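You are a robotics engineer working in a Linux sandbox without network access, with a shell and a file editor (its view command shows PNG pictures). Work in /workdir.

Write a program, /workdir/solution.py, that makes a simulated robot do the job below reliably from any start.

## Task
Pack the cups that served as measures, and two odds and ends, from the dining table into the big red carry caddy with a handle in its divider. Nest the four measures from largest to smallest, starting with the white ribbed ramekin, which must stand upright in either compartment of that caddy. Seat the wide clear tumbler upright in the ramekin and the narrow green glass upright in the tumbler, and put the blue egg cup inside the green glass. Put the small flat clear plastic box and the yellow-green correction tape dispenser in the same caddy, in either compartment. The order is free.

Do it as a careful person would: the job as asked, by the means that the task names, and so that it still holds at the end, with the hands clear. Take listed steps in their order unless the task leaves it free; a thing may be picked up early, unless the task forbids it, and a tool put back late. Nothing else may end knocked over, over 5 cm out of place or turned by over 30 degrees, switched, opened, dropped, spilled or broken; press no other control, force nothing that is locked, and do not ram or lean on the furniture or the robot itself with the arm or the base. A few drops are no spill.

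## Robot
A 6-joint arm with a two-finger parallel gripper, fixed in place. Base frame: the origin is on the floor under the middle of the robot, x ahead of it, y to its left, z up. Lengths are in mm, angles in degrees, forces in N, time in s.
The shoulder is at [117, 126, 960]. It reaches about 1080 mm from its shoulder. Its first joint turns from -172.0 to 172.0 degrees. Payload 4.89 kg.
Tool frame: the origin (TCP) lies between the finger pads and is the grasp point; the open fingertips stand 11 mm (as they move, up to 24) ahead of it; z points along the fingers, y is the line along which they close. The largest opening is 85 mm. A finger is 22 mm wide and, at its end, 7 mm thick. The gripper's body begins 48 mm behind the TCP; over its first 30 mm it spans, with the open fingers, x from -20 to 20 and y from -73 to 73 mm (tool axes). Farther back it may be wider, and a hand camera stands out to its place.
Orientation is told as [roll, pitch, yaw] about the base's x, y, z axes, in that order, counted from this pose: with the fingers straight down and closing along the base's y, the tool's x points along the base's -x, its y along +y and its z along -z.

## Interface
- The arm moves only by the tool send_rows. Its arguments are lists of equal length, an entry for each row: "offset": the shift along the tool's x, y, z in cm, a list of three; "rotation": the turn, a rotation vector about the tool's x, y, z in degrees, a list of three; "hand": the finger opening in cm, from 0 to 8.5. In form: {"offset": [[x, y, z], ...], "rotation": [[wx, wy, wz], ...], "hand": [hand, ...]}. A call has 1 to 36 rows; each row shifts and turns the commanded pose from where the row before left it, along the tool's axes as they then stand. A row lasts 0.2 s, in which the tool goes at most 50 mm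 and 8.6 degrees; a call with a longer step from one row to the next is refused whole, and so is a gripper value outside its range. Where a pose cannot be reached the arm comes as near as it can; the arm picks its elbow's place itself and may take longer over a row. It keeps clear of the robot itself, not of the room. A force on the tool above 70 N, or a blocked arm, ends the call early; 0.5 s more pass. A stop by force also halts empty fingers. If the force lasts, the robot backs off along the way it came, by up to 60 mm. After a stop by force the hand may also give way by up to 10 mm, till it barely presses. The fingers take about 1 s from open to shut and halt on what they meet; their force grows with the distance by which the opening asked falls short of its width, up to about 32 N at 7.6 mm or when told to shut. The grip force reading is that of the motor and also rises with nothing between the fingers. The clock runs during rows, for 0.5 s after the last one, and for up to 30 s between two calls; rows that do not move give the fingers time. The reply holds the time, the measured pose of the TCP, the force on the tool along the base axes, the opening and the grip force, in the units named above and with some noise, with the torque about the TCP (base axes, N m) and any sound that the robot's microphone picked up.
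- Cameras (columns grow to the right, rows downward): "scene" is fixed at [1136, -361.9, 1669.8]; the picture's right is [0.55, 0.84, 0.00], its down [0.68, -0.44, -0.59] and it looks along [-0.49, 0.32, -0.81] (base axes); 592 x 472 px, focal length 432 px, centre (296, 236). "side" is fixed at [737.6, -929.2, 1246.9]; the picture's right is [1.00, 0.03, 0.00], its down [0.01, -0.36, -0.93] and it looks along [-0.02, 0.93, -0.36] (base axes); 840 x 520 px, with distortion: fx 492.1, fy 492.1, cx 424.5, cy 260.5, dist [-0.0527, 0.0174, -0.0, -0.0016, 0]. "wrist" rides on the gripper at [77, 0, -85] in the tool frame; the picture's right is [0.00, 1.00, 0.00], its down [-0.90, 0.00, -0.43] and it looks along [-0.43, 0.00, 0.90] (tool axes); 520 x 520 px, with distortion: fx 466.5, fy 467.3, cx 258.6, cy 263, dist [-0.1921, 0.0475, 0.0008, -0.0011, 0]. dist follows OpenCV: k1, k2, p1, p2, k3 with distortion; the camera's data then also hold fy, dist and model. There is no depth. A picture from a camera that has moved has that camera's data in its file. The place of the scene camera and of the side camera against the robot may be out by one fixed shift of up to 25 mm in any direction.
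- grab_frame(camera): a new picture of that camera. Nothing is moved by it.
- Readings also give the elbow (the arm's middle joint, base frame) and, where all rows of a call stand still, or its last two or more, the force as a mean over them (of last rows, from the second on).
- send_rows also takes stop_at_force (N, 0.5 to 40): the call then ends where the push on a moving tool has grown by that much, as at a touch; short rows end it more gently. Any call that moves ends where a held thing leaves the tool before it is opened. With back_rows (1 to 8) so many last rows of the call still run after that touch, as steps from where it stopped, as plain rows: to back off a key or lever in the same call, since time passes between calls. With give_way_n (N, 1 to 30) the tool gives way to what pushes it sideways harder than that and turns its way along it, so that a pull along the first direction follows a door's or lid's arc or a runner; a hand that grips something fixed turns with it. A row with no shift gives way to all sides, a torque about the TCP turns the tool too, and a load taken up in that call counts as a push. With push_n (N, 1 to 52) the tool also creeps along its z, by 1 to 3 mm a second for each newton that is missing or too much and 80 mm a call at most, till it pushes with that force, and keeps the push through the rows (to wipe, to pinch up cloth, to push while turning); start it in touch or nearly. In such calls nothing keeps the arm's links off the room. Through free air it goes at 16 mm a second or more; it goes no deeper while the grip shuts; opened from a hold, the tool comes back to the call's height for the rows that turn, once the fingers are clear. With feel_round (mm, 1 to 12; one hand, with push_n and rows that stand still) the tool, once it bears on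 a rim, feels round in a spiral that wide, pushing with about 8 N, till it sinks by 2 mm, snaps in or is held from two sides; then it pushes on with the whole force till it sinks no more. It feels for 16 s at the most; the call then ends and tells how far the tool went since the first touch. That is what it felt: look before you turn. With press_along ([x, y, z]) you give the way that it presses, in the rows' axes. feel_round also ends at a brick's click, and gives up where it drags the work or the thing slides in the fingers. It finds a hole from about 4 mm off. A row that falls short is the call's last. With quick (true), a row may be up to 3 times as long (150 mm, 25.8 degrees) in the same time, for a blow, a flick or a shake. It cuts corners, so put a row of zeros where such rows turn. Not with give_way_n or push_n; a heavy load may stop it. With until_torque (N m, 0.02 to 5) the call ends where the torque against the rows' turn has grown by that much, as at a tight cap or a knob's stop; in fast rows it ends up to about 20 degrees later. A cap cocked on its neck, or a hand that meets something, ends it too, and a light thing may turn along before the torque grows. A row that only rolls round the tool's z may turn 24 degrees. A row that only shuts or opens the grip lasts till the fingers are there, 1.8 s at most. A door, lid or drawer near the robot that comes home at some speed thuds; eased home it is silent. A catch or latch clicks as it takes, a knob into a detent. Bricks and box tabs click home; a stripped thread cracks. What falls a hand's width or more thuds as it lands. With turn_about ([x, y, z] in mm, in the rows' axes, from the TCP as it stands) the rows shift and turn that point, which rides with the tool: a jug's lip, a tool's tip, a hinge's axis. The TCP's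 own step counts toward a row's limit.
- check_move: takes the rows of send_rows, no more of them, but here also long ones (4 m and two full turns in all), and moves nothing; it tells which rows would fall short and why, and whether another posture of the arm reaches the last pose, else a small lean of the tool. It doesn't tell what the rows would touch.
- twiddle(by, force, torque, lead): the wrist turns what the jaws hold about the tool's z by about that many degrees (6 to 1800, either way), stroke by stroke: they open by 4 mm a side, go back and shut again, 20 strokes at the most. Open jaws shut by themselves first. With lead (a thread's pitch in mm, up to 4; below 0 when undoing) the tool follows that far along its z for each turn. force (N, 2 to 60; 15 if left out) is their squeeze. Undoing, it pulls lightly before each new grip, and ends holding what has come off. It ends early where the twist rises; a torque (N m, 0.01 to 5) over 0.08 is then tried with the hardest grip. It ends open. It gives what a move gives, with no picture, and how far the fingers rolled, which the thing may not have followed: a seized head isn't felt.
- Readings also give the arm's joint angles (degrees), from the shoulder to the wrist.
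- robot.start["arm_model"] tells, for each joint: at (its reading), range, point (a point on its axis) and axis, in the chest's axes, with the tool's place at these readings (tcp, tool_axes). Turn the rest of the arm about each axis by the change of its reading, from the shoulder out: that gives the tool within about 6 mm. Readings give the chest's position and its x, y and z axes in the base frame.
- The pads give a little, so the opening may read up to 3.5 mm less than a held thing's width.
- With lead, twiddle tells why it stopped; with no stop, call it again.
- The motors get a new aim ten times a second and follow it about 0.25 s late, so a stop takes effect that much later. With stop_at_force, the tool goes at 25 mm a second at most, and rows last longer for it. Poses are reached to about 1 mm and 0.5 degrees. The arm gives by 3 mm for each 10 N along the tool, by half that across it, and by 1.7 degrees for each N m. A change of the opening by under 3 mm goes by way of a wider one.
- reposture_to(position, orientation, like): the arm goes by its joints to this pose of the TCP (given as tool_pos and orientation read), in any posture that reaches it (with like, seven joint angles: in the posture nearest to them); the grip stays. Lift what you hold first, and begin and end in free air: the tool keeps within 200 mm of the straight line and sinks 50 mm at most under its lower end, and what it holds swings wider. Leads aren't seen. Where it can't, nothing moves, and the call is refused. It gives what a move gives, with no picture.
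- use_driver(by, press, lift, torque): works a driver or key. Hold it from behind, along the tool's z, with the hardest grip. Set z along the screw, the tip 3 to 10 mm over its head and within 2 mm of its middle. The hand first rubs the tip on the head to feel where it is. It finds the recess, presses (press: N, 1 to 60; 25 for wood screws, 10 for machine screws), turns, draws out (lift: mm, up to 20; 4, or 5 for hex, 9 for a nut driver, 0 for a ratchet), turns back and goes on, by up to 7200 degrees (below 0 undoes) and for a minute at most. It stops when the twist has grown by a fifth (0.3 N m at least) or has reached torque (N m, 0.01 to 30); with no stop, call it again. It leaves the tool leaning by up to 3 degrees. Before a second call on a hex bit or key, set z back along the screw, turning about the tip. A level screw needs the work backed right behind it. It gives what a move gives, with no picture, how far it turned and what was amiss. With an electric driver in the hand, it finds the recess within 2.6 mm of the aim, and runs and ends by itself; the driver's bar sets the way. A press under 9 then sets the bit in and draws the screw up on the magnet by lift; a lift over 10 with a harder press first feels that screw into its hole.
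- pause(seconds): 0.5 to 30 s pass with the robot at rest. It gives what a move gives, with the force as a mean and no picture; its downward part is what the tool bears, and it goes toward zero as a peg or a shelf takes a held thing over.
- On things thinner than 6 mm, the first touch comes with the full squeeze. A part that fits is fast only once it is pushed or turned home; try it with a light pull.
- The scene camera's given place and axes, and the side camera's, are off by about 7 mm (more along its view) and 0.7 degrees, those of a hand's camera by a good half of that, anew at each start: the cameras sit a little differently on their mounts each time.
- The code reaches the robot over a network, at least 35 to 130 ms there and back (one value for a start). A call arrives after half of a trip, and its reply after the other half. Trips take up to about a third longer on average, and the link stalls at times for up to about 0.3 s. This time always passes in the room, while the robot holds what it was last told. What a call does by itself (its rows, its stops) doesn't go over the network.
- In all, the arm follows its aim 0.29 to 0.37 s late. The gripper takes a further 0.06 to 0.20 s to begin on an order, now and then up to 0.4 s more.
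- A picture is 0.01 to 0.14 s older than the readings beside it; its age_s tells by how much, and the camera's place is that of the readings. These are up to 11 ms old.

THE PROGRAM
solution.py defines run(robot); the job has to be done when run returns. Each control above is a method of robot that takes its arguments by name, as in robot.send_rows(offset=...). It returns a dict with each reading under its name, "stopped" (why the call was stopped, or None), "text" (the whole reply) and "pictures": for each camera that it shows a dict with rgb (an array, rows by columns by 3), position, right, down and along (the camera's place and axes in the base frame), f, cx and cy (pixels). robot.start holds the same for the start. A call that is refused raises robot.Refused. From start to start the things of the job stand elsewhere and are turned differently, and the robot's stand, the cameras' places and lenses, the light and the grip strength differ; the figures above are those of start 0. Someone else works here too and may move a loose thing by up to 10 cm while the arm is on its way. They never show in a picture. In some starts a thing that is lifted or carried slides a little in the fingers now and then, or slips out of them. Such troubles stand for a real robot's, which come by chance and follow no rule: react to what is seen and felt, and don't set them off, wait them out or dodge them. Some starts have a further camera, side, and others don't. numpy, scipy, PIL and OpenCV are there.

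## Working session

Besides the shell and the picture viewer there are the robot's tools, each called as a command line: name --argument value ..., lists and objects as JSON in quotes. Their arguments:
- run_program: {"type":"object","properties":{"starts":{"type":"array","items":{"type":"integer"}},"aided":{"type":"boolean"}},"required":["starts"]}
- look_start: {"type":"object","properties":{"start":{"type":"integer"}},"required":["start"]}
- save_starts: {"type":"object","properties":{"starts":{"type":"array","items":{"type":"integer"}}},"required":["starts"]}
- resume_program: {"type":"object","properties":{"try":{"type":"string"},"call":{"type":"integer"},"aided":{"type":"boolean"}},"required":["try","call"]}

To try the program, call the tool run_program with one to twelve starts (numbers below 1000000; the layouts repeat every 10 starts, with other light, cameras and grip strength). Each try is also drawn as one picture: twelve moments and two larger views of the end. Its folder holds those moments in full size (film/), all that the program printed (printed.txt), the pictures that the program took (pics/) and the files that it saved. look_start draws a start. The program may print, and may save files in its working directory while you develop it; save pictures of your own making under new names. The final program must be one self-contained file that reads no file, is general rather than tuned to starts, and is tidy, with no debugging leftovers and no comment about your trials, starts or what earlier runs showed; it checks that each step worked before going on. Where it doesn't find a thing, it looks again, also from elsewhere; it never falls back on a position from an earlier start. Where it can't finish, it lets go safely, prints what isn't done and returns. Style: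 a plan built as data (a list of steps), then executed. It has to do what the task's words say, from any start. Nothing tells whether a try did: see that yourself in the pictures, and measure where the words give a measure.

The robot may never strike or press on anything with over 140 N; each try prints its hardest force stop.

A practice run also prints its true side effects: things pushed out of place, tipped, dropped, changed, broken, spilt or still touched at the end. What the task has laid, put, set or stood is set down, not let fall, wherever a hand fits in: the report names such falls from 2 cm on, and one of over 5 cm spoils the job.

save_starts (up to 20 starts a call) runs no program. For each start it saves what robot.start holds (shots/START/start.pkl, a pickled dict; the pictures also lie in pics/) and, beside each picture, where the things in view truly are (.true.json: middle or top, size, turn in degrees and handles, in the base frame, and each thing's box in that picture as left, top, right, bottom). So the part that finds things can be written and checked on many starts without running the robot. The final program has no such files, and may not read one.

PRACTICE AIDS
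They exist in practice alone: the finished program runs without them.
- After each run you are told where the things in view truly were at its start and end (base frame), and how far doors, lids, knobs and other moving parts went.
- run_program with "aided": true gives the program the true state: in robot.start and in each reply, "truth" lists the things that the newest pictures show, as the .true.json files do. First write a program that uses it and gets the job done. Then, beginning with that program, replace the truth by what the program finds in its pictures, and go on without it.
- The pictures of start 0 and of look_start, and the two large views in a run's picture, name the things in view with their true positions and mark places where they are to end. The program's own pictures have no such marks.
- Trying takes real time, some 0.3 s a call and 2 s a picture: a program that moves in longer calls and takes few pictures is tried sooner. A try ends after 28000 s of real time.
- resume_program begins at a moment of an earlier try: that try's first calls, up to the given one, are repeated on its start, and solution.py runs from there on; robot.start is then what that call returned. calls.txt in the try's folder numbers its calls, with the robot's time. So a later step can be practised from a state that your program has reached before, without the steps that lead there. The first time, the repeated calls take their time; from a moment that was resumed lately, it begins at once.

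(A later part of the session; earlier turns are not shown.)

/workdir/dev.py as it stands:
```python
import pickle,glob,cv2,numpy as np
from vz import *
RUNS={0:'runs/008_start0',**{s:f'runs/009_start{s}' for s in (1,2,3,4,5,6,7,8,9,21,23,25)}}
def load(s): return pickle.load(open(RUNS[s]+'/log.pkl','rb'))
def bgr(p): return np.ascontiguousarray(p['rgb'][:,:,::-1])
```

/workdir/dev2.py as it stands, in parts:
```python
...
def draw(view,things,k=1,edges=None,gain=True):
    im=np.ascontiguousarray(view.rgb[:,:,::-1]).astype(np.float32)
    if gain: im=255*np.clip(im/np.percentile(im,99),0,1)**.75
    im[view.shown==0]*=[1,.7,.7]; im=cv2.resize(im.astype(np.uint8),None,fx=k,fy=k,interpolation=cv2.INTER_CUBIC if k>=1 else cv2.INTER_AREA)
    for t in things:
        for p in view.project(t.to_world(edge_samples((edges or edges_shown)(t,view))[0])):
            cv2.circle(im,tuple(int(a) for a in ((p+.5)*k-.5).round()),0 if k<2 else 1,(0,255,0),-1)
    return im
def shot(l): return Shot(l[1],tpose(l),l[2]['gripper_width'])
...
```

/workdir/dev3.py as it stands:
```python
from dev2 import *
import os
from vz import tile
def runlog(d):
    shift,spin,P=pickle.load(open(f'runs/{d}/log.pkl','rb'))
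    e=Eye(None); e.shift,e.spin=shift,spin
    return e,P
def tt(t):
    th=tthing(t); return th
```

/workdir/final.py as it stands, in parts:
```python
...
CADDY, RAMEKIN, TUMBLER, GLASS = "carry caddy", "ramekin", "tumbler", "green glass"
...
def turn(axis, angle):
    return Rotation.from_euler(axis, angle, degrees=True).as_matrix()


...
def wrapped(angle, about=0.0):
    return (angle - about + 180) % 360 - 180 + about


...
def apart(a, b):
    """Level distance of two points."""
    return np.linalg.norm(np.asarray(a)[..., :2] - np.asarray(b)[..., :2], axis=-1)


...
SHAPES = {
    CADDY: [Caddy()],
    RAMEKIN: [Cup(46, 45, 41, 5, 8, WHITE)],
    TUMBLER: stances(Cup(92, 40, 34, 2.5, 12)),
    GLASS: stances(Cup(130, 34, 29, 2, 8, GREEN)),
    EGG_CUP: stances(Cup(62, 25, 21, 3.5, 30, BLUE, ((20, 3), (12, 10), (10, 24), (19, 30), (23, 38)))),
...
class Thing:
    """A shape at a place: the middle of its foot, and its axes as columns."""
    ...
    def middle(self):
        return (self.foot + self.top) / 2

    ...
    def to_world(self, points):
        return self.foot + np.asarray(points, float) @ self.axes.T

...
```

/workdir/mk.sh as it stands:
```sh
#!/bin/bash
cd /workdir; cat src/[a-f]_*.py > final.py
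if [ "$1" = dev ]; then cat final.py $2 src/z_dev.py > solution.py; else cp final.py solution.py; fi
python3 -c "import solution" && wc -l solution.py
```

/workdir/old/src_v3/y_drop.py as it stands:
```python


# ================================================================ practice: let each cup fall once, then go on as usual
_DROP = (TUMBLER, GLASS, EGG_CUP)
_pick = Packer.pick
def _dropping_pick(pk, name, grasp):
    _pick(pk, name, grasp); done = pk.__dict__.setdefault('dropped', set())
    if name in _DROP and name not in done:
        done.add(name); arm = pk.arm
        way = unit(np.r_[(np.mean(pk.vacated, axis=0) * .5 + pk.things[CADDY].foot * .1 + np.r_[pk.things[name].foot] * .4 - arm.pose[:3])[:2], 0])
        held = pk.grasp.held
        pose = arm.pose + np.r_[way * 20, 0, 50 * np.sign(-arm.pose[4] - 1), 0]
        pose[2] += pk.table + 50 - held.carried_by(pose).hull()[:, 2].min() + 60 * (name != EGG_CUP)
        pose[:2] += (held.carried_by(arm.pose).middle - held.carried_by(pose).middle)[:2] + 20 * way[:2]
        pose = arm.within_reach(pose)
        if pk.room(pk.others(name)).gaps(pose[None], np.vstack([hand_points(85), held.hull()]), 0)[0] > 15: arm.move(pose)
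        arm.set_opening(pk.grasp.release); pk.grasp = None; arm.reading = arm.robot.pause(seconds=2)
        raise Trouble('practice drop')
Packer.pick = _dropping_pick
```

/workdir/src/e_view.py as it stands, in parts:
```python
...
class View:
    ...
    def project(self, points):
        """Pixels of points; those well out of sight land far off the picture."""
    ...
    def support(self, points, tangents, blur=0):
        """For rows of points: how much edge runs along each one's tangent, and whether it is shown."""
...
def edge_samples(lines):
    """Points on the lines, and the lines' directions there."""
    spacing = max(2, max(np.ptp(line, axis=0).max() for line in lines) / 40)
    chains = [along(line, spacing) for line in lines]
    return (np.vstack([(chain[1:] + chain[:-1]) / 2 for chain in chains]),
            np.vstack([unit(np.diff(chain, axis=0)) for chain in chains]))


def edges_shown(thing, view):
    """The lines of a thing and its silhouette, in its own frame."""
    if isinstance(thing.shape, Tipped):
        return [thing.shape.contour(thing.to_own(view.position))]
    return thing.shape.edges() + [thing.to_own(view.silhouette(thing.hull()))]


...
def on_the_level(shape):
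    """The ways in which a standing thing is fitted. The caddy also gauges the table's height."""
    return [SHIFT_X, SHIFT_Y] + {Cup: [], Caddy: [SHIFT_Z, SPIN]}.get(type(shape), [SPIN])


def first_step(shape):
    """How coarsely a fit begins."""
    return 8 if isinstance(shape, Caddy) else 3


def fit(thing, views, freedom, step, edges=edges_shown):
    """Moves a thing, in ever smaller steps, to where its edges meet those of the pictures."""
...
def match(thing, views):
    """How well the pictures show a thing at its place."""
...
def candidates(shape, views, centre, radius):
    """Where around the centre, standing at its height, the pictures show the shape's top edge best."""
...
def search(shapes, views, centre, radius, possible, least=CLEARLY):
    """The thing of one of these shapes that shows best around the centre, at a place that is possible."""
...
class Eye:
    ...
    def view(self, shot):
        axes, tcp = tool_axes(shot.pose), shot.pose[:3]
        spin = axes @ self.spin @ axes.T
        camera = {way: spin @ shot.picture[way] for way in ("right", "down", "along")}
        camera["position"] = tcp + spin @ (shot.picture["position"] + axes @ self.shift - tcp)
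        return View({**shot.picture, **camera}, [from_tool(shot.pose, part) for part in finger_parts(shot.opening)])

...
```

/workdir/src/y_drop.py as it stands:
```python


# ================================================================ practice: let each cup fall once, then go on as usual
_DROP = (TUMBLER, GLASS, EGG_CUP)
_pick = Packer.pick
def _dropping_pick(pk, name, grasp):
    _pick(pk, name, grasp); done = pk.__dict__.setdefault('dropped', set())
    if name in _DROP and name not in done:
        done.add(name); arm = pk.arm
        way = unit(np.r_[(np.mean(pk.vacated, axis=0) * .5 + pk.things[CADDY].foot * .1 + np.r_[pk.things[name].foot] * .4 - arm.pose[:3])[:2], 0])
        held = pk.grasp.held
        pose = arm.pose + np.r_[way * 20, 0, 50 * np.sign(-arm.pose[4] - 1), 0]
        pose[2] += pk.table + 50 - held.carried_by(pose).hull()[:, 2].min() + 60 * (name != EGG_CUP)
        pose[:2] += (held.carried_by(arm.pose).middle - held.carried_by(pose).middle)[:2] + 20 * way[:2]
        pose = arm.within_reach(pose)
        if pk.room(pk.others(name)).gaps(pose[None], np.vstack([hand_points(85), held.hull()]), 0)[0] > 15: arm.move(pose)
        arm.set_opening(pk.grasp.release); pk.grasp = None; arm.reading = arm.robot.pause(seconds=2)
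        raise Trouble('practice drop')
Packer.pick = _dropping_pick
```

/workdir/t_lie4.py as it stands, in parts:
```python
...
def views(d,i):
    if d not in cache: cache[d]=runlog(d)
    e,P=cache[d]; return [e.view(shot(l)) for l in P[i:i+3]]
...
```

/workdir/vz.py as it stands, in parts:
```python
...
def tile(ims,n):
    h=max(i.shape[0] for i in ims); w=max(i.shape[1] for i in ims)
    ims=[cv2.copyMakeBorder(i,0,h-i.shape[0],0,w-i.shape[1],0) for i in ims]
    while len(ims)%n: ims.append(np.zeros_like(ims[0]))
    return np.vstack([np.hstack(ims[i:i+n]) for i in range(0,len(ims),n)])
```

```bash
cd /workdir; sed -n 505,530p runs/015_start40/log.txt | cut -c1-170; cat > t_fp.py <<'E'
from dev3 import *
e,P=runlog('015_start40')
idx=[int(l.split('pic')[1].split()[0]) for l in open('runs/015_start40/log.txt').readlines()[510:524] if ' pic ' in l and 'wrist' in l]
print(idx)
T=Thing(SHAPES[GLASS][1],np.array([1063.1,-451.7,769]),turn('z',18))
ims=[draw(e.view(shot(P[i])),[T]) for i in idx[-6:]]
cv2.imwrite('t_fp.png',tile(ims,3) if 0 else np.vstack([np.hstack(ims[:3]),np.hstack((ims[3:]+ims)[:3])]))
E
python t_fp.py
```

```text
       759.4 TROUBLE ['carry_out:green glass'] pick:green glass practice drop [ 740.7 -278.1  978.7   -0.2   30.2  -15.6] 79.9
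       765.2 pic 149 wrist [ 702.8   -9.7 1018.8    0.1   10.1   -0. ] 85.1 lag [ 0.3 -0.4 -1. ]
       766.6 pic 150 wrist [ 648.7   -8.8 1018.9   -0.1    1.8    0.4] 85.1 lag [ 0.3 -0.4 -0.9]
         766.6    match 0.68/2.0/c2.0 [664.3  -8.8 784.8] tilt 0.0
         766.6 sight tumbler True 0.68 [664.3  -8.8 784.8] err[-0.7  0.2  2.8] tilt0
       769.5 pic 151 wrist [ 803.  -312.8 1019.4    0.1   10.5  -30.3] 85.1 lag [ 0.5 -0.3 -0.5]
       771.0 pic 152 wrist [ 847.3 -321.6 1018.1   -0.1    1.5  -30.6] 85.1 lag [ 0.7 -0.5 -1.1]
         771.0    match 0.08/1.8/c2.8 [ 936.9 -358.9  769. ] tilt 0.0
         771.0 sight green glass False 0.08 [ 938.  -361.1  769. ] err[ 153.  -103.1   32. ] tilt88
       771.0 search green glass 2 None
     775.5 pic 153 wrist [ 819.4 -226.  1151.1    0.     1.6 -100.6] 85.1 lag [ 0.1 -0.4 -1.3]
     778.4 pic 154 wrist [ 768.8 -283.9 1148.4    0.1    5.6  -30.4] 85.1 lag [ 0.2 -0.1 -0.9]
     781.2 pic 155 wrist [ 758.7 -368.5 1149.3   -0.4    1.5   39.6] 85.1 lag [ 0.2 -0.4 -1.2]
     781.2 search green glass 3 (array([1063.1, -451.7,  769. ]), 18, 'Tipped', 68, [0.38, 1.99, 4.83], 'err[ 278.1 -193.7    1. ] tilt88')
       788.7 pic 156 wrist [ 794.7 -335.1 1017.    -0.4   10.5  -31.4] 85.1 lag [ 0.1 -0.3 -0.7]
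       790.6 pic 157 wrist [ 838.4 -347.7 1018.9    0.4    1.7  -31.2] 85.1 lag [ 0.2 -0.1 -0.8]
         790.6    match 0.38/1.3/c4.6 [1056.2 -451.2  769. ] tilt 0.0
         790.6 sight green glass True 0.38 [1056.2 -451.2  769. ] err[ 271.2 -193.2    1. ] tilt88
       790.6 tipped green glass [1056.2 -451.2  769. ] 15 1 err[ 271.2 -193.2    1. ] tilt88
     790.6 TROUBLE ['carry_out:green glass'] move_thing:green glass the hand has no room or no reach to take it [ 838.4 -347.7 1018.9    0.4    1.7  -31.2] 85.1
       802.4 pic 158 wrist [ 704.6  -10.8 1018.6   -0.1   10.3    0.1] 85.1 lag [ 0.6 -0.5 -0.8]
       803.9 pic 159 wrist [ 646.2   -6.8 1020.6   -0.2    1.8    0. ] 85.1 lag [-0.  -0.3 -1.1]
         803.9    match 0.67/2.0/c2.0 [664.3  -8.8 784. ] tilt 0.0
         803.9 sight tumbler True 0.67 [664.3  -8.8 784. ] err[-0.7  0.2  2. ] tilt0
       806.9 pic 160 wrist [ 792.9 -333.6 1015.     0.2   10.1  -31.1] 85.1 lag [ 0.2 -0.2 -0.8]
       808.7 pic 161 wrist [ 834.  -347.1 1020.4    0.1    1.9  -31.7] 85.1 lag [ 0.5 -0.3 -0.7]
[152, 153, 154, 155, 156, 157]
```

View /workdir/t_fp.png

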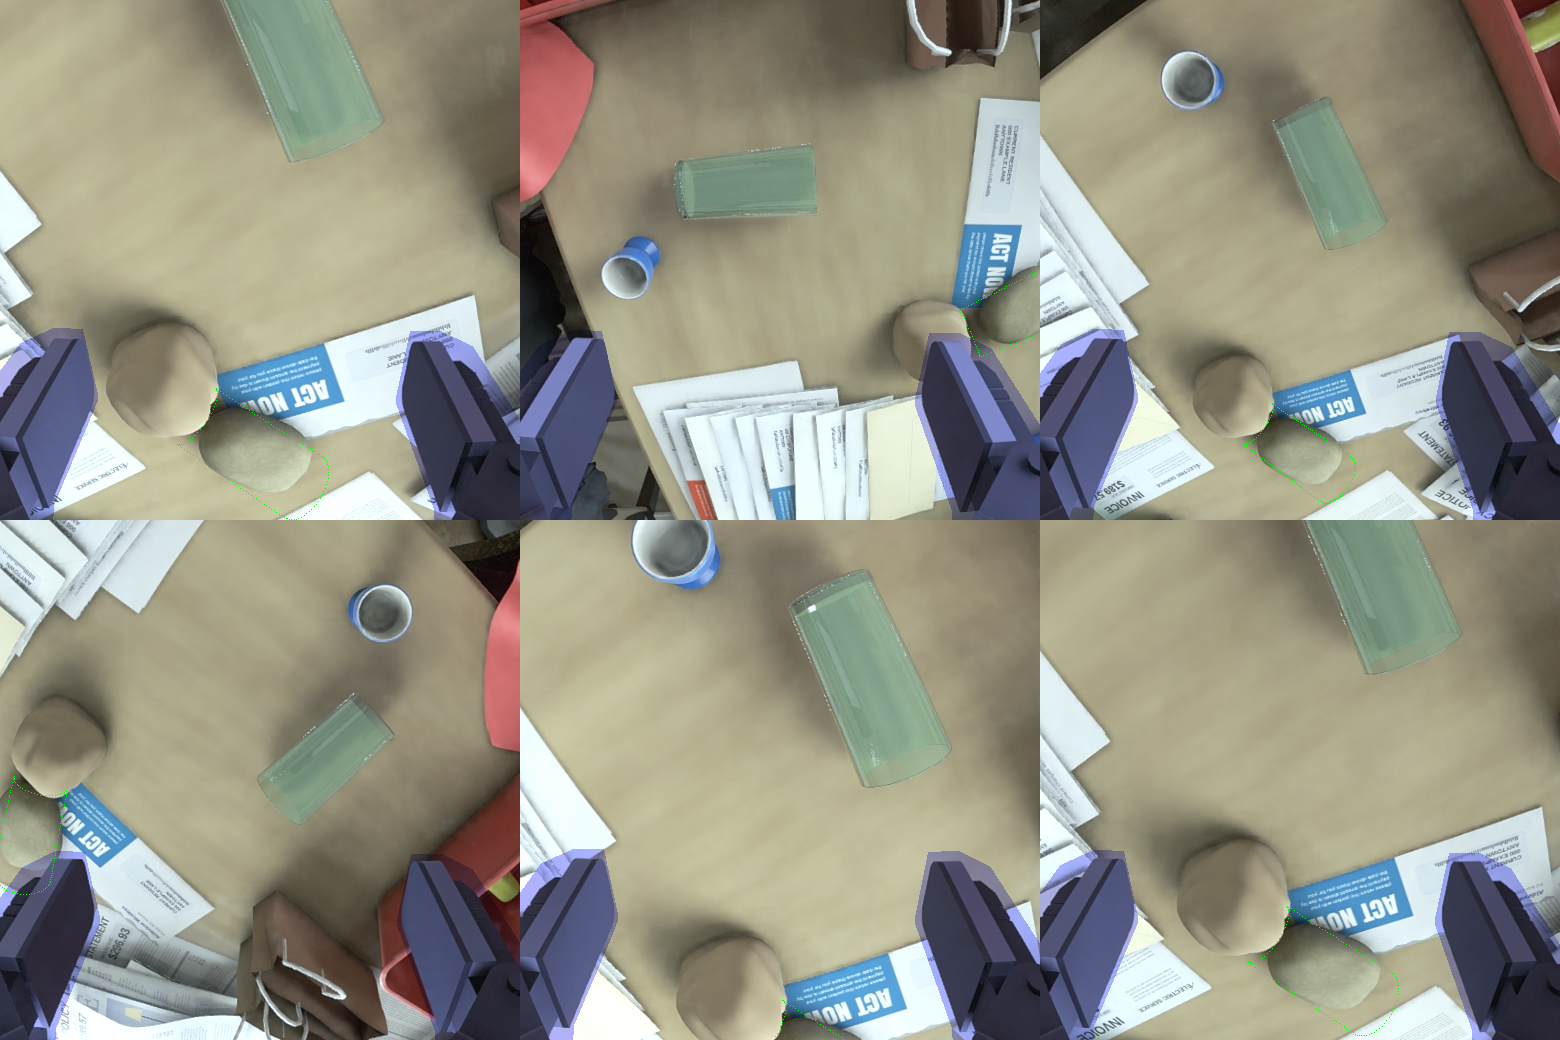

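```bash
cd /workdir; cat > t_fp.py <<'E'
from dev3 import *
e,P=runlog('015_start40')
V=[e.view(shot(P[i])) for i in (153,154,155)]
c0=np.array([785,-258,769.])
out=[]
for sh in SHAPES[GLASS][1:]:
    for j,c in enumerate(candidates(sh,V,np.array([938,-361,769.]),400)):
        if apart(c.foot,c0)<60:
            f=fit(c,V,on_the_level(sh),3); print(sh.way,j,c.foot,round(c.yaw),f.foot,round(f.yaw),np.round(match(f,V),2)); out.append(f)
sh=SHAPES[GLASS][1]
b=max((fit(Thing(sh,c0,turn('z',y)),V[:],on_the_level(sh),3) for y in range(0,360,12)),key=lambda t:match(t,V).score); print(b.foot,b.yaw,match(b,V))
for v in V:
    points, tangents = edge_samples(edges_shown(b, v)); lw=abs(tangents[:, 0]) > abs(tangents[:, 1])
    s=v.support(b.to_world(points)[None], tangents[None] @ b.axes.T)[0,0]; print(s[lw].mean(),s[~lw&(points[:,0]>0)].mean(),s[~lw&(points[:,0]<0)].mean())
ims=[]
for v in V:
    x,y=v.project(b.middle[None])[0].astype(int); im=draw(v,[b],3); ims.append(im[max(3*y-280,0):,max(3*x-280,0):][:560,:560])
cv2.imwrite('t_fp.png',np.hstack(ims))
E
python t_fp.py
```

```text
1 1 [ 783.99 -257.01  769.  ] 175 [ 785.11 -257.58  769.  ] 174 [0.28 3.   4.98]
-1 0 [ 793.99 -259.01  769.  ] 175 [ 793.99 -258.45  769.  ] 174 [0.18 3.   5.  ]
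[ 786.12 -257.81  769.  ] -5.3467470838782996 Match(score=np.float64(0.48751587829282206), shown=np.float64(3.0), colour=np.float64(4.99730777514538))
0.63980836 0.5145592 0.45673642
0.69757044 0.5762661 0.38179553
0.59788465 0.598097 0.46692175
```

View /workdir/t_fp.png

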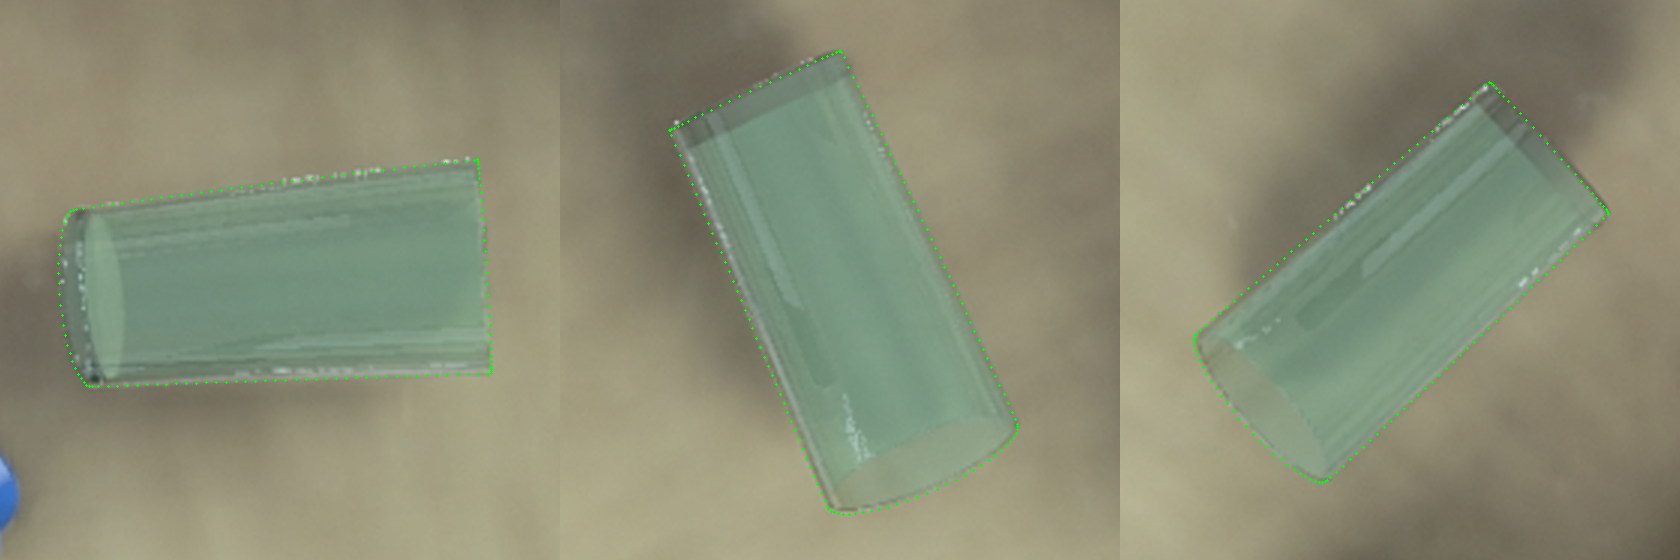

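```bash
cd /workdir; cat > t_lie6.py <<'E'
from t_lie4 import *
import dev2
G=search.__globals__
st=float(sys.argv[1])
G['first_step']=lambda sh: st if isinstance(sh,Tipped) else 3
out={}; t0=time.time()
for d,i,n,foot,yaw,sc,spot in cases:
    V=views(d,i); r=search(SHAPES[n][1:],V,spot,400,lambda t:True)
    ok=r is not None and apart(r.foot,foot)<6
    way_ok=ok and abs(wrapped(r.yaw+90-90*r.shape.way-yaw))<10
    out.setdefault(n,[]).append('-' if r is None else ('Y' if way_ok else 'w' if ok else f'F{match(r,V).score:.2f}'))
print(st,round(time.time()-t0)); [print('   ',n[:5],' '.join(v)) for n,v in out.items()]
E
export OMP_NUM_THREADS=1 OPENBLAS_NUM_THREADS=1; (timeout 570 python t_lie6.py 3 & timeout 570 python t_lie6.py 7; wait)
```

```text
3.0 186
    green Y Y Y Y Y Y Y Y Y Y Y Y Y Y Y - Y
    tumbl Y Y - Y Y Y Y Y - - - Y Y - - - -
    egg c Y Y Y Y Y Y Y Y Y Y Y
7.0 192
    green Y Y Y Y Y Y Y Y Y Y Y Y Y Y Y Y Y
    tumbl Y Y Y Y Y Y Y Y - - - Y Y Y Y Y -
    egg c Y Y Y Y Y Y Y Y Y Y Y
```

```bash
cd /workdir; sed -i 's/return 8 if isinstance(shape, Caddy) else 3/return 8 if isinstance(shape, (Caddy, Tipped)) else 3/' src/e_view.py; sed -i 's/^REACH = 1050 .*/REACH = 1080  # a thing that is farther from the robot cannot be taken/' src/f_job.py; export OMP_NUM_THREADS=1 OPENBLAS_NUM_THREADS=1; (timeout 570 python t_lie6.py 8 & timeout 570 python t_plan.py; wait)
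```

```text
{'tumbler': {'mouth': 18, 'body mouth': 20, 'none': 2}, 'green glass': {'body mouth': 32, 'none': 1, 'mouth': 7}, 'egg cup': {'mouth': 26, 'body mouth': 13, 'none': 1}}
8.0 198
    green Y Y Y Y Y Y Y Y Y Y Y Y Y Y Y Y Y
    tumbl Y Y Y Y Y Y Y Y - - - Y Y Y Y Y -
    egg c Y Y Y Y Y Y Y Y Y Y Y
```

```bash
cd /workdir; ./mk.sh dev src/y_drop.py
```

```text
1390 solution.py
```

run_program --starts '[40,43,44,42]' --aided true

```text
start 40: the program ran to its end; ended at 767 s after 430 calls; force stops 0; side effects: tumbler tipped; picture: runs/016_start40/film.png
truly, at the start (base frame, mm): ramekin middle [621.0, -180.0, 795.0], turned 179.0 degrees; carry caddy middle [741.0, 50.0, 876.0], turned 0.0 degrees; tumbler middle [760.0, -200.0, 816.0], turned 180.0 degrees; water glass middle [937.0, -361.0, 835.0], turned 154.0 degrees; egg cup middle [650.0, -320.0, 801.0], turned 180.0 degrees; clear clip box middle [635.0, -437.0, 781.0], turned -175.0 degrees; correction tape middle [809.0, -370.0, 792.0], turned -32.0 degrees; coral t-shirt middle [370.0, -26.0, 806.0], its own corners (two of the hem, then the upper outer ends) [[433.0, 281.0, 705.0], [243.0, 229.0, 627.0], [261.0, -245.0, 614.0], [647.0, -141.0, 771.0]], the middle of its top edge [397.0, -283.0, 822.0], 56% lying open
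truly, at the end (base frame, mm): ramekin middle [669.0, -24.0, 798.0], turned -113.0 degrees; carry caddy middle [746.0, 43.0, 876.0], turned 3.0 degrees; tumbler middle [617.0, -184.0, 808.0], turned 84.0 degrees; water glass middle [937.0, -361.0, 835.0], turned 154.0 degrees; egg cup middle [636.0, -339.0, 801.0], turned -175.0 degrees; clear clip box middle [664.0, 104.0, 786.0], turned 92.0 degrees; correction tape middle [770.0, -13.0, 797.0], turned 93.0 degrees; kraft gift bag middle [968.0, -76.0, 851.0], turned -96.0 degrees; kraft gift bag middle [1064.0, -52.0, 853.0], turned -94.0 degrees; large envelope middle [829.0, 335.0, 848.0], turned -124.0 degrees; envelope middle [659.0, 301.0, 772.0], turned -92.0 degrees; envelope middle [792.0, 334.0, 818.0], turned -115.0 degrees; large envelope middle [798.0, 319.0, 795.0], turned -80.0 degrees; envelope middle [830.0, 320.0, 808.0], turned -112.0 degrees; large envelope middle [801.0, 337.0, 823.0], turned -131.0 degrees; envelope middle [692.0, 316.0, 777.0], turned -80.0 degrees
Not done: the tumbler into the ramekin (the fingers met something on their way down)
Not done: the green glass into the tumbler (the tumbler is not in its place)
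Not done: the egg cup into the green glass (the green glass is not in its place)
 569.9 tipped tumbler [ 618.4 -183.3  768.8] -13 -1 err[1.4 0.7 0.8] tilt84
 581.0 TROUBLE ['carry_out:tumbler'] pick:tumbler the fingers met something on their way down [ 587.9 -177.9  824.4    0
 597.9 tipped tumbler [ 618.4 -183.5  768.8] -13 -1 err[1.4 0.5 0.7] tilt84
 607.9 TROUBLE ['carry_out:tumbler'] pick:tumbler the fingers met something on their way down [ 586.2 -176.8  824.7    0
 625.2 tipped tumbler [ 618.7 -183.5  768.8] -13 -1 err[1.7 0.5 0.7] tilt84
 636.3 TROUBLE ['carry_out:tumbler'] pick:tumbler the fingers met something on their way down [ 586.1 -178.5  825.7    0
 653.5 tipped tumbler [ 618.2 -183.3  768.8] -13 -1 err[1.2 0.7 0.7] tilt84
 664.6 TROUBLE ['carry_out:tumbler'] pick:tumbler the fingers met something on their way down [ 586.1 -177.5  825.8   -0
 681.5 tipped tumbler [ 618.4 -183.5  768.8] -13 -1 err[1.4 0.5 0.7] tilt84
 692.6 TROUBLE ['carry_out:tumbler'] pick:tumbler the fingers met something on their way down [ 586.  -177.6  825.4    0
 710.0 tipped tumbler [ 618.4 -183.3  768.8] -13 -1 err[1.4 0.7 0.7] tilt84
 722.2 TROUBLE ['carry_out:tumbler'] pick:tumbler the fingers met something on their way down [ 585.6 -177.7  826.4    0
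 739.5 RESULT tumbler the fingers met something on their way down
 766.8 end

start 43: the program ran to its end; ended at 505 s after 365 calls; force stops 0; side effects: tumbler tipped; picture: runs/016_start43/film.png
truly, at the start (base frame, mm): ramekin middle [383.0, -566.0, 795.0], turned 134.0 degrees; carry caddy middle [630.0, -488.0, 876.0], turned -45.0 degrees; tumbler middle [467.0, -679.0, 816.0], turned 135.0 degrees; water glass middle [431.0, -792.0, 835.0], turned 105.0 degrees; egg cup middle [304.0, -686.0, 801.0], turned 135.0 degrees; clear clip box middle [210.0, -758.0, 781.0], turned 140.0 degrees; correction tape middle [493.0, -892.0, 792.0], turned 3.0 degrees; gym towel middle [-181.0, -582.0, 871.0], its own corners [[-155.0, -737.0, 894.0], [-35.0, -601.0, 849.0], [-178.0, -475.0, 773.0], [-330.0, -564.0, 824.0]], 72% lying open; navy jacket middle [-254.0, -700.0, 771.0], turned 47.0 degrees
truly, at the end (base frame, mm): ramekin middle [529.0, -475.0, 798.0], turned -163.0 degrees; carry caddy middle [630.0, -489.0, 876.0], turned -45.0 degrees; tumbler middle [361.0, -538.0, 823.0], turned 127.0 degrees; water glass middle [431.0, -792.0, 835.0], turned 105.0 degrees; egg cup middle [304.0, -686.0, 801.0], turned 135.0 degrees; clear clip box middle [616.0, -390.0, 786.0], turned -135.0 degrees; correction tape middle [600.0, -546.0, 797.0], turned -135.0 degrees; kraft gift bag middle [702.0, -738.0, 851.0], turned -141.0 degrees; kraft gift bag middle [786.0, -789.0, 853.0], turned -139.0 degrees; large envelope middle [894.0, -349.0, 848.0], turned -169.0 degrees; envelope middle [750.0, -253.0, 772.0], turned -137.0 degrees; envelope middle [867.0, -324.0, 818.0], turned -160.0 degrees; large envelope middle [861.0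, -339.0, 795.0], turned -125.0 degrees; envelope middle [884.0, -361.0, 808.0], turned -157.0 degrees; envelope middle [783.0, -266.0, 777.0], turned -125.0 degrees; large envelope middle [875.0, -328.0, 823.0], turned -176.0 degrees
Not done: the tumbler into the ramekin (the hand has no room or no reach to take it)
Not done: the green glass into the tumbler (the tumbler is not in its place)
Not done: the egg cup into the green glass (the green glass is not in its place)
 253.4 TROUBLE ['carry_out:tumbler'] move_thing:tumbler the hand has no room or no reach to take it [ 499.4 -446.  1017.
 261.0 TROUBLE ['carry_out:tumbler'] move_thing:tumbler the hand has no room or no reach to take it [ 500.4 -444.5 1019.
 267.1 TROUBLE ['carry_out:tumbler'] move_thing:tumbler the hand has no room or no reach to take it [ 499.  -446.9 1017.
 274.7 RESULT tumbler the hand has no room or no reach to take it
 419.6 TROUBLE ['carry_out:tumbler'] move_thing:tumbler the hand has no room or no reach to take it [ 498.5 -444.7 1017.
 427.1 TROUBLE ['carry_out:tumbler'] move_thing:tumbler the hand has no room or no reach to take it [ 498.4 -445.2 1016.
 434.9 TROUBLE ['carry_out:tumbler'] move_thing:tumbler the hand has no room or no reach to take it [ 499.4 -446.3 1020.
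 441.1 TROUBLE ['carry_out:tumbler'] move_thing:tumbler the hand has no room or no reach to take it [ 499.1 -445.9 1021.
 446.9 TROUBLE ['carry_out:tumbler'] move_thing:tumbler the hand has no room or no reach to take it [ 502.1 -449.1 1018.
 454.9 TROUBLE ['carry_out:tumbler'] move_thing:tumbler the hand has no room or no reach to take it [ 503.9 -448.9 1018.
 462.9 TROUBLE ['carry_out:tumbler'] move_thing:tumbler the hand has no room or no reach to take it [ 502.3 -447.8 1018.
 470.9 TROUBLE ['carry_out:tumbler'] move_thing:tumbler the hand has no room or no reach to take it [ 501.3 -448.  1017.
 478.5 RESULT tumbler the hand has no room or no reach to take it
 505.1 end

start 44: the program ran to its end; ended at 934 s after 522 calls; force stops 0; side effects: none; picture: runs/016_start44/film.png
truly, at the start (base frame, mm): ramekin middle [671.0, -130.0, 795.0], turned 179.0 degrees; carry caddy middle [791.0, 100.0, 876.0], turned 0.0 degrees; tumbler middle [810.0, -150.0, 816.0], turned 180.0 degrees; water glass middle [914.0, -257.0, 835.0], turned -38.0 degrees; egg cup middle [700.0, -270.0, 801.0], turned -180.0 degrees; clear clip box middle [685.0, -387.0, 781.0], turned -175.0 degrees; correction tape middle [837.0, -365.0, 792.0], turned -57.0 degrees; gym towel middle [283.0, -539.0, 871.0], its own corners [[412.0, -631.0, 894.0], [400.0, -449.0, 849.0], [210.0, -462.0, 773.0], [166.0, -632.0, 824.0]], 72% lying open
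truly, at the end (base frame, mm): ramekin middle [712.0, 34.0, 798.0], turned -120.0 degrees; carry caddy middle [791.0, 97.0, 876.0], turned 1.0 degrees; tumbler middle [713.0, 36.0, 829.0], turned 78.0 degrees; water glass middle [712.0, 36.0, 860.0], turned 80.0 degrees; egg cup middle [715.0, 36.0, 835.0], turned 88.0 degrees; clear clip box middle [710.0, 162.0, 786.0], turned 90.0 degrees; correction tape middle [831.0, 39.0, 797.0], turned 91.0 degrees; kraft gift bag middle [1021.0, -21.0, 851.0], turned -96.0 degrees; kraft gift bag middle [1114.0, -2.0, 853.0], turned -94.0 degrees; large envelope middle [879.0, 385.0, 848.0], turned -124.0 degrees; envelope middle [842.0, 384.0, 818.0], turned -115.0 degrees; envelope middle [880.0, 370.0, 808.0], turned -112.0 degrees; large envelope middle [848.0, 369.0, 795.0], turned -80.0 degrees; large envelope middle [851.0, 387.0, 823.0], turned -131.0 degrees; envelope middle [709.0, 351.0, 772.0], turned -92.0 degrees; envelope middle [896.0, 394.0, 852.0], turned -111.0 degrees
 188.0 tipped tumbler [ 668.4 -202.7  768.8] 19 -1 err[-0.6  0.3  0.8] tilt87
 298.6 TROUBLE ['carry_out:green glass'] approach:green glass it is no longer where it was [ 915.2 -256.8  934.4   -0.2 
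 310.5 sight green glass False 0.10 [ 914.3 -257.4  769. ] err[-29.7 -94.4  -1. ] tilt0
 350.3 TROUBLE ['carry_out:green glass'] pick:green glass practice drop [ 754.6 -110.5  976.4    0.1   39.8   10.9] 79.2
 359.9 sight green glass False 0.06 [ 945.  -162.3  768.8] err[153.  -72.3  31.8] tilt88
 378.7 tipped green glass [792.7 -89.6 768.8] 14 1 err[0.7 0.4 0.8] tilt88
 426.2 tipped green glass [ 671.4 -132.6  769. ] 7 1 err[1.4 0.4 0. ] tilt89
 478.9 sight green glass False 0.07 [ 672.9 -130.3  769. ] err[-29.1 -10.3  32. ] tilt88
 483.2 tipped green glass [ 702.4 -119.6  769. ] 19 1 err[0.4 0.4 1. ] tilt88
 542.6 tipped green glass [ 675.9 -131.6  769. ] -60 1 err[-0.1 -0.6  0. ] tilt89
 592.7 sight green glass False 0.04 [ 944.7 -162.8  768.8] err[28.7 19.2 31.8] tilt88
 597.2 tipped green glass [ 916.4 -183.9  768.8] 42 -1 err[ 0.4 -1.9  0.8] tilt88
 722.1 TROUBLE ['carry_out:egg cup'] pick:egg cup practice drop [ 681.1 -257.   881.8    0.   -49.7   10.8] 3.9
 933.9 end

start 42: the program ran to its end; ended at 911 s after 576 calls; force stops 0; side effects: tumbler was dropped, not set down; picture: runs/016_start42/film.png
truly, at the start (base frame, mm): ramekin middle [621.0, -230.0, 795.0], turned 179.0 degrees; carry caddy middle [741.0, 0.0, 876.0], turned 0.0 degrees; tumbler middle [760.0, -250.0, 816.0], turned 180.0 degrees; water glass middle [952.0, -325.0, 835.0], turned 0.0 degrees; egg cup middle [650.0, -370.0, 801.0], turned 180.0 degrees; clear clip box middle [635.0, -487.0, 781.0], turned -175.0 degrees; correction tape middle [844.0, -372.0, 792.0], turned -18.0 degrees
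truly, at the end (base frame, mm): ramekin middle [663.0, -55.0, 798.0], turned -115.0 degrees; carry caddy middle [740.0, 8.0, 876.0], turned -1.0 degrees; tumbler middle [666.0, -55.0, 829.0], turned 156.0 degrees; water glass middle [667.0, -56.0, 860.0], turned 94.0 degrees; egg cup middle [951.0, -324.0, 801.0], turned 178.0 degrees; clear clip box middle [662.0, 59.0, 786.0], turned 90.0 degrees; correction tape middle [779.0, -51.0, 797.0], turned 89.0 degrees; kraft gift bag middle [968.0, -126.0, 851.0], turned -96.0 degrees; kraft gift bag middle [1064.0, -102.0, 853.0], turned -94.0 degrees; large envelope middle [829.0, 285.0, 848.0], turned -124.0 degrees; large envelope middle [798.0, 269.0, 795.0], turned -80.0 degrees; large envelope middle [801.0, 287.0, 823.0], turned -131.0 degrees; envelope middle [659.0, 251.0, 772.0], turned -92.0 degrees; envelope middle [846.0, 294.0, 852.0], turned -111.0 degrees; envelope middle [830.0, 307.0, 866.0], turned -76.0 degrees; envelope middle [692.0, 266.0, 777.0], turned -80.0 degrees
Not done: the egg cup into the green glass (the hand has no room or no reach to take it)
 657.6 TROUBLE ['carry_out:egg cup'] move_thing:egg cup the hand has no room or no reach to take it [ 855.1 -283.  1022.
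 665.5 TROUBLE ['carry_out:egg cup'] move_thing:egg cup the hand has no room or no reach to take it [ 859.9 -285.7 1020.
 673.9 TROUBLE ['carry_out:egg cup'] move_thing:egg cup the hand has no room or no reach to take it [ 859.3 -288.  1022.
 681.5 RESULT egg cup the hand has no room or no reach to take it
 813.8 TROUBLE ['carry_out:egg cup'] move_thing:egg cup the hand has no room or no reach to take it [ 860.8 -283.1 1019.
 823.5 TROUBLE ['carry_out:egg cup'] move_thing:egg cup the hand has no room or no reach to take it [ 859.3 -286.9 1021.
 831.6 TROUBLE ['carry_out:egg cup'] move_thing:egg cup the hand has no room or no reach to take it [ 861.1 -289.  1020.
 839.7 TROUBLE ['carry_out:egg cup'] move_thing:egg cup the hand has no room or no reach to take it [ 860.6 -286.5 1021.
 847.6 TROUBLE ['carry_out:egg cup'] move_thing:egg cup the hand has no room or no reach to take it [ 861.6 -281.2 1020.
 855.6 TROUBLE ['carry_out:egg cup'] move_thing:egg cup the hand has no room or no reach to take it [ 860.5 -285.2 1020.
 863.5 TROUBLE ['carry_out:egg cup'] move_thing:egg cup the hand has no room or no reach to take it [ 861.1 -286.3 1018.
 874.1 TROUBLE ['carry_out:egg cup'] move_thing:egg cup the hand has no room or no reach to take it [ 859.7 -283.7 1018.
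 884.2 RESULT egg cup the hand has no room or no reach to take it
 910.6 end
```

```bash
cd /workdir; for s in 40 42; do echo == $s; grep -E "TROUBLE|tipped|grasp|landing|load|RESULT" runs/016_start$s/log.txt | sed 's/^ *//' | cut -c1-175 | head -34; done
```

```text
== 40
58.9 grasp [ 632.  -221.3  812.7    5.     0.    14.2] shift [-1.2 -0.2  0. ] mid [-0.  40.3 24.5] err[ 0.7 -0.3 -3.2] tilt2
70.0 load ramekin mid [ 1. 40. 26.] tilt 3.2 err[ 0.2  0.1 -5.4] tilt2
70.0 landing 0.46 [701.8 -18.4 818.2   5.   -3.2  79.6]
77.8 load ramekin mid [ 1.  40.  26.3] tilt 0.1 err[-0.4 -0.  -4.6] tilt3
108.2 RESULT ramekin None
117.2 grasp [ 761.9 -199.2  847.1    0.   -10.    18.4] shift [ 0.2 -0.2  0. ] mid [ 8.   0.  31.4] err[-0.4  0.  -1.2] tilt0
124.5 TROUBLE ['carry_out:tumbler'] pick:tumbler stopped in row 6: the held thing left the tool; the commanded pose is now the measured one [ 762.5 -199.4  887.4    0.    -9.6
141.1 grasp [ 763.8 -205.7  847.1    0.   -10.   -11.9] shift [0. 0. 0.] mid [ 8.  -0.  31.4] err[-0.5 -0.2 -1.2] tilt0
149.1 TROUBLE ['carry_out:tumbler'] pick:tumbler stopped in row 6: the held thing left the tool; the commanded pose is now the measured one [ 763.1 -204.6  888.7   -0.1  -10.1
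167.0 grasp [ 762.6 -212.4  847.1    0.   -10.    47.5] shift [ 0.2 -0.8  0. ] mid [ 8.  -0.  31.4] err[-0.  -0.2 -1.2] tilt0
177.0 load tumbler mid [ 8.2 -0.  32.6] tilt 0.4 err[ 0.3  0.6 -1.8] tilt0
183.9 TROUBLE ['carry_out:tumbler'] pick:tumbler practice drop [ 769.  -176.   953.5    0.2   40.3   47.8] 85.1
200.4 tipped tumbler [ 659.7 -262.   768.8] 46 -1 err[ 0.7 -0.   0.8] tilt87
208.3 grasp [ 655.8 -267.3  811.     0.     0.    45.8] shift [ 0.2 -1.   0. ] mid [-5.9 -0.   2.2] err[ 0.9 -1.   0.8] tilt87
219.2 load tumbler mid [-8.6  0.  -3. ] tilt 6.4 err[0.8 1.1 7.2] tilt87
219.2 landing 1.0 [ 614.3 -177.7  806.7    0.     6.5  345. ]
231.7 load tumbler mid [-8.6  0.  -3.8] tilt 0.2 err[ 2.3 -0.4  7.9] tilt80
252.0 tipped tumbler [ 616.7 -184.8  768.8] -14 -1 err[1.7 0.2 0.8] tilt85
259.8 grasp [ 584.2 -178.8  803.3    0.    35.   165.7] shift [-1. -2.  0.] mid [28.1 -0.  16.6] err[ 0.7 -1.8  0.8] tilt85
265.2 TROUBLE ['carry_out:tumbler'] pick:tumbler the fingers met something on their way down [ 583.4 -180.   828.8    0.1   35.2 -194.5] 85.2
282.5 tipped tumbler [ 618.2 -183.   768.8] -13 -1 err[1.2 1.  0.8] tilt84
290.3 grasp [ 585.8 -177.8  803.3    0.    35.   166.7] shift [-0.8 -2.2  0. ] mid [28.1 -0.  16.6] err[ 0.4 -1.3  0.8] tilt84
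294.7 TROUBLE ['carry_out:tumbler'] pick:tumbler the fingers met something on their way down [ 585.7 -177.7  826.1    0.1   34.7 -193.7] 85.2
312.4 tipped tumbler [ 618.4 -183.5  768.8] -13 -1 err[1.4 0.5 0.8] tilt84
320.2 grasp [ 585.8 -177.8  803.3    0.    35.   167.2] shift [-1.  -1.5  0. ] mid [28.1 -0.  16.6] err[ 0.4 -1.   0.8] tilt84
324.6 TROUBLE ['carry_out:tumbler'] pick:tumbler the fingers met something on their way down [ 586.6 -177.6  825.5    0.2   34.8 -192.8] 85.2
341.9 tipped tumbler [ 618.2 -183.   768.8] -13 -1 err[1.2 1.  0.8] tilt84
349.7 grasp [ 585.6 -177.8  803.3    0.    35.   166.7] shift [-1.  -2.2  0. ] mid [28.1  0.  16.6] err[ 0.2 -1.3  0.8] tilt84
352.9 TROUBLE ['carry_out:tumbler'] pick:tumbler the fingers met something on their way down [ 584.9 -178.4  827.3    0.    34.9 -193.3] 85.2
370.2 RESULT tumbler the fingers met something on their way down
381.8 grasp [ 636.7 -436.9  796.9    0.   -10.     4.7] shift [1.  0.5 0. ] mid [ 3.1  0.  16.9] err[ 1.6  0.1 -1.2] tilt0
394.4 load clear box mid [ 3.4  0.  18.8] tilt 0.4 err[ 1.5  0.6 -0.3] tilt1
394.4 landing 0.64 [660.5 110.7 802.9  -0.  -10.  -90. ]
404.6 load clear box mid [ 3.4  0.  19.1] tilt 0.4 err[ 0.3 -1.4 -0.4] tilt2
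== 42
68.7 grasp [ 628.9 -272.1  814.2    5.     0.    10.1] shift [-2.  0.  0.] mid [ 0.  40.3 24.5] err[ 0.6 -0.4 -1.8] tilt2
78.6 load ramekin mid [-0.  39.9 29.7] tilt 0.4 err[ 0.5 -0.3 -3.1] tilt2
78.6 landing 0.46 [702.4 -67.9 823.4   5.    0.   79.9]
86.7 load ramekin mid [ 0.5 39.8 30.2] tilt 2.9 err[ 0.  -0.3 -3.4] tilt2
115.4 RESULT ramekin None
124.7 grasp [ 761.7 -249.9  848.6    0.   -10.    14.9] shift [ 0.  -0.5  0. ] mid [ 8.   0.  31.4] err[-0.6 -0.5  0.2] tilt0
135.4 TROUBLE ['carry_out:tumbler'] pick:tumbler stopped in row 8: the held thing left the tool; the commanded pose is now the measured one [ 763.5 -249.4 1097.3    0.   -10. 
205.6 tipped tumbler [ 673.8 -175.6  770. ] 101 1 err[-0.2  0.4  2. ] tilt87
212.4 grasp [ 672.2 -170.7  812.2    0.     5.   281.4] shift [-0.5 -0.5  0. ] mid [-5.6  0.   1.7] err[-0.7 -0.1  2. ] tilt87
223.4 load tumbler mid [-6.  -0.   5.5] tilt 0.1 err[-0.3 -1.  -2.2] tilt87
230.1 TROUBLE ['carry_out:tumbler'] pick:tumbler practice drop [ 683.3 -183.9  944.3   -0.2  -45.3  -78.1] 85.1
251.8 grasp [ 721.8 -278.7  848.6    0.   -15.    11.2] shift [-0.5  0.   0. ] mid [11.9 -0.  30.5] err[-0.8 -0.4  0. ] tilt0
262.7 load tumbler mid [11.6  0.  29.3] tilt 0.1 err[-1.6 -0.1  0.5] tilt0
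262.7 landing 0.72 [666.1 -51.7 857.7   0.  -15.   79.9]
273.2 load tumbler mid [12.6  0.  33.2] tilt 0.2 err[ 0.4 -0.1 -0.2] tilt2
294.2 RESULT tumbler None
302.9 grasp [ 956.6 -325.1  891.1    0.   -25.     1.9] shift [-0.5  0.   0. ] mid [27.5  0.  48.8] err[ 0.3 -0.2  0.2] tilt0
314.9 load green glass mid [28.3  0.  50.7] tilt 0.2 err[ 0.5 -0.1 -0.1] tilt0
322.4 TROUBLE ['carry_out:green glass'] pick:green glass practice drop [ 780.6 -245.9  980.8   -0.2   25.2    1.6] 79.3
351.0 tipped green glass [ 822.3 -233.   770. ] 5 1 err[1.3 0.  2. ] tilt88
357.3 grasp [ 825.3 -232.2  809.6    0.     0.     4.8] shift [-1.   0.5  0. ] mid [3.9 0.  5.6] err[0.3 0.5 2. ] tilt88
367.1 load green glass mid [ 2.9 -0.   6.9] tilt 1.6 err[ 1.4 -0.2  2.5] tilt88
367.1 landing 1.0 [ 626.6 -231.2  811.    -0.     1.8  345. ]
379.7 load green glass mid [ 1.5 -0.   9.9] tilt 2.0 err[ 3.4 -0.4 -0.6] tilt89
398.0 tipped green glass [ 624.6 -229.4  770.2] -15 1 err[ 1.6 -0.4  1.2] tilt89
402.6 grasp [ 676.  -243.2  802.2    0.    35.   -14.8] shift [-0.5  0.   0. ] mid [43.8 -0.  31.2] err[ 1.1 -0.4  1.2] tilt89
412.3 load green glass mid [45.2  0.  34.1] tilt 88.5 err[ 0.5  0.1 -0.6] tilt89
412.3 landing 1.0 [ 952.3 -324.9  891.8    0.   -53.6  330. ]
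426.2 load green glass mid [46.4  0.  34.9] tilt 0.2 err[ 0.9 -0.3  0.1] tilt1
449.4 grasp [ 954.4 -329.3  891.5    0.   -30.   -58.1] shift [-0.8  0.   0. ] mid [32.5 -0.  46.2] err[ 0.7 -0.   0.2] tilt0
460.6 load green glass mid [32.4  0.  46. ] tilt 0.3 err[ 0.7  0.6 -0. ] tilt0
460.6 landing 1.0 [666.6 -50.7 916.2   0.  -30.   69.9]
470.8 load green glass mid [32.6  0.  46.4] tilt 0.4 err[-0.6 -0.  -0.4] tilt0
491.3 RESULT green glass None
```

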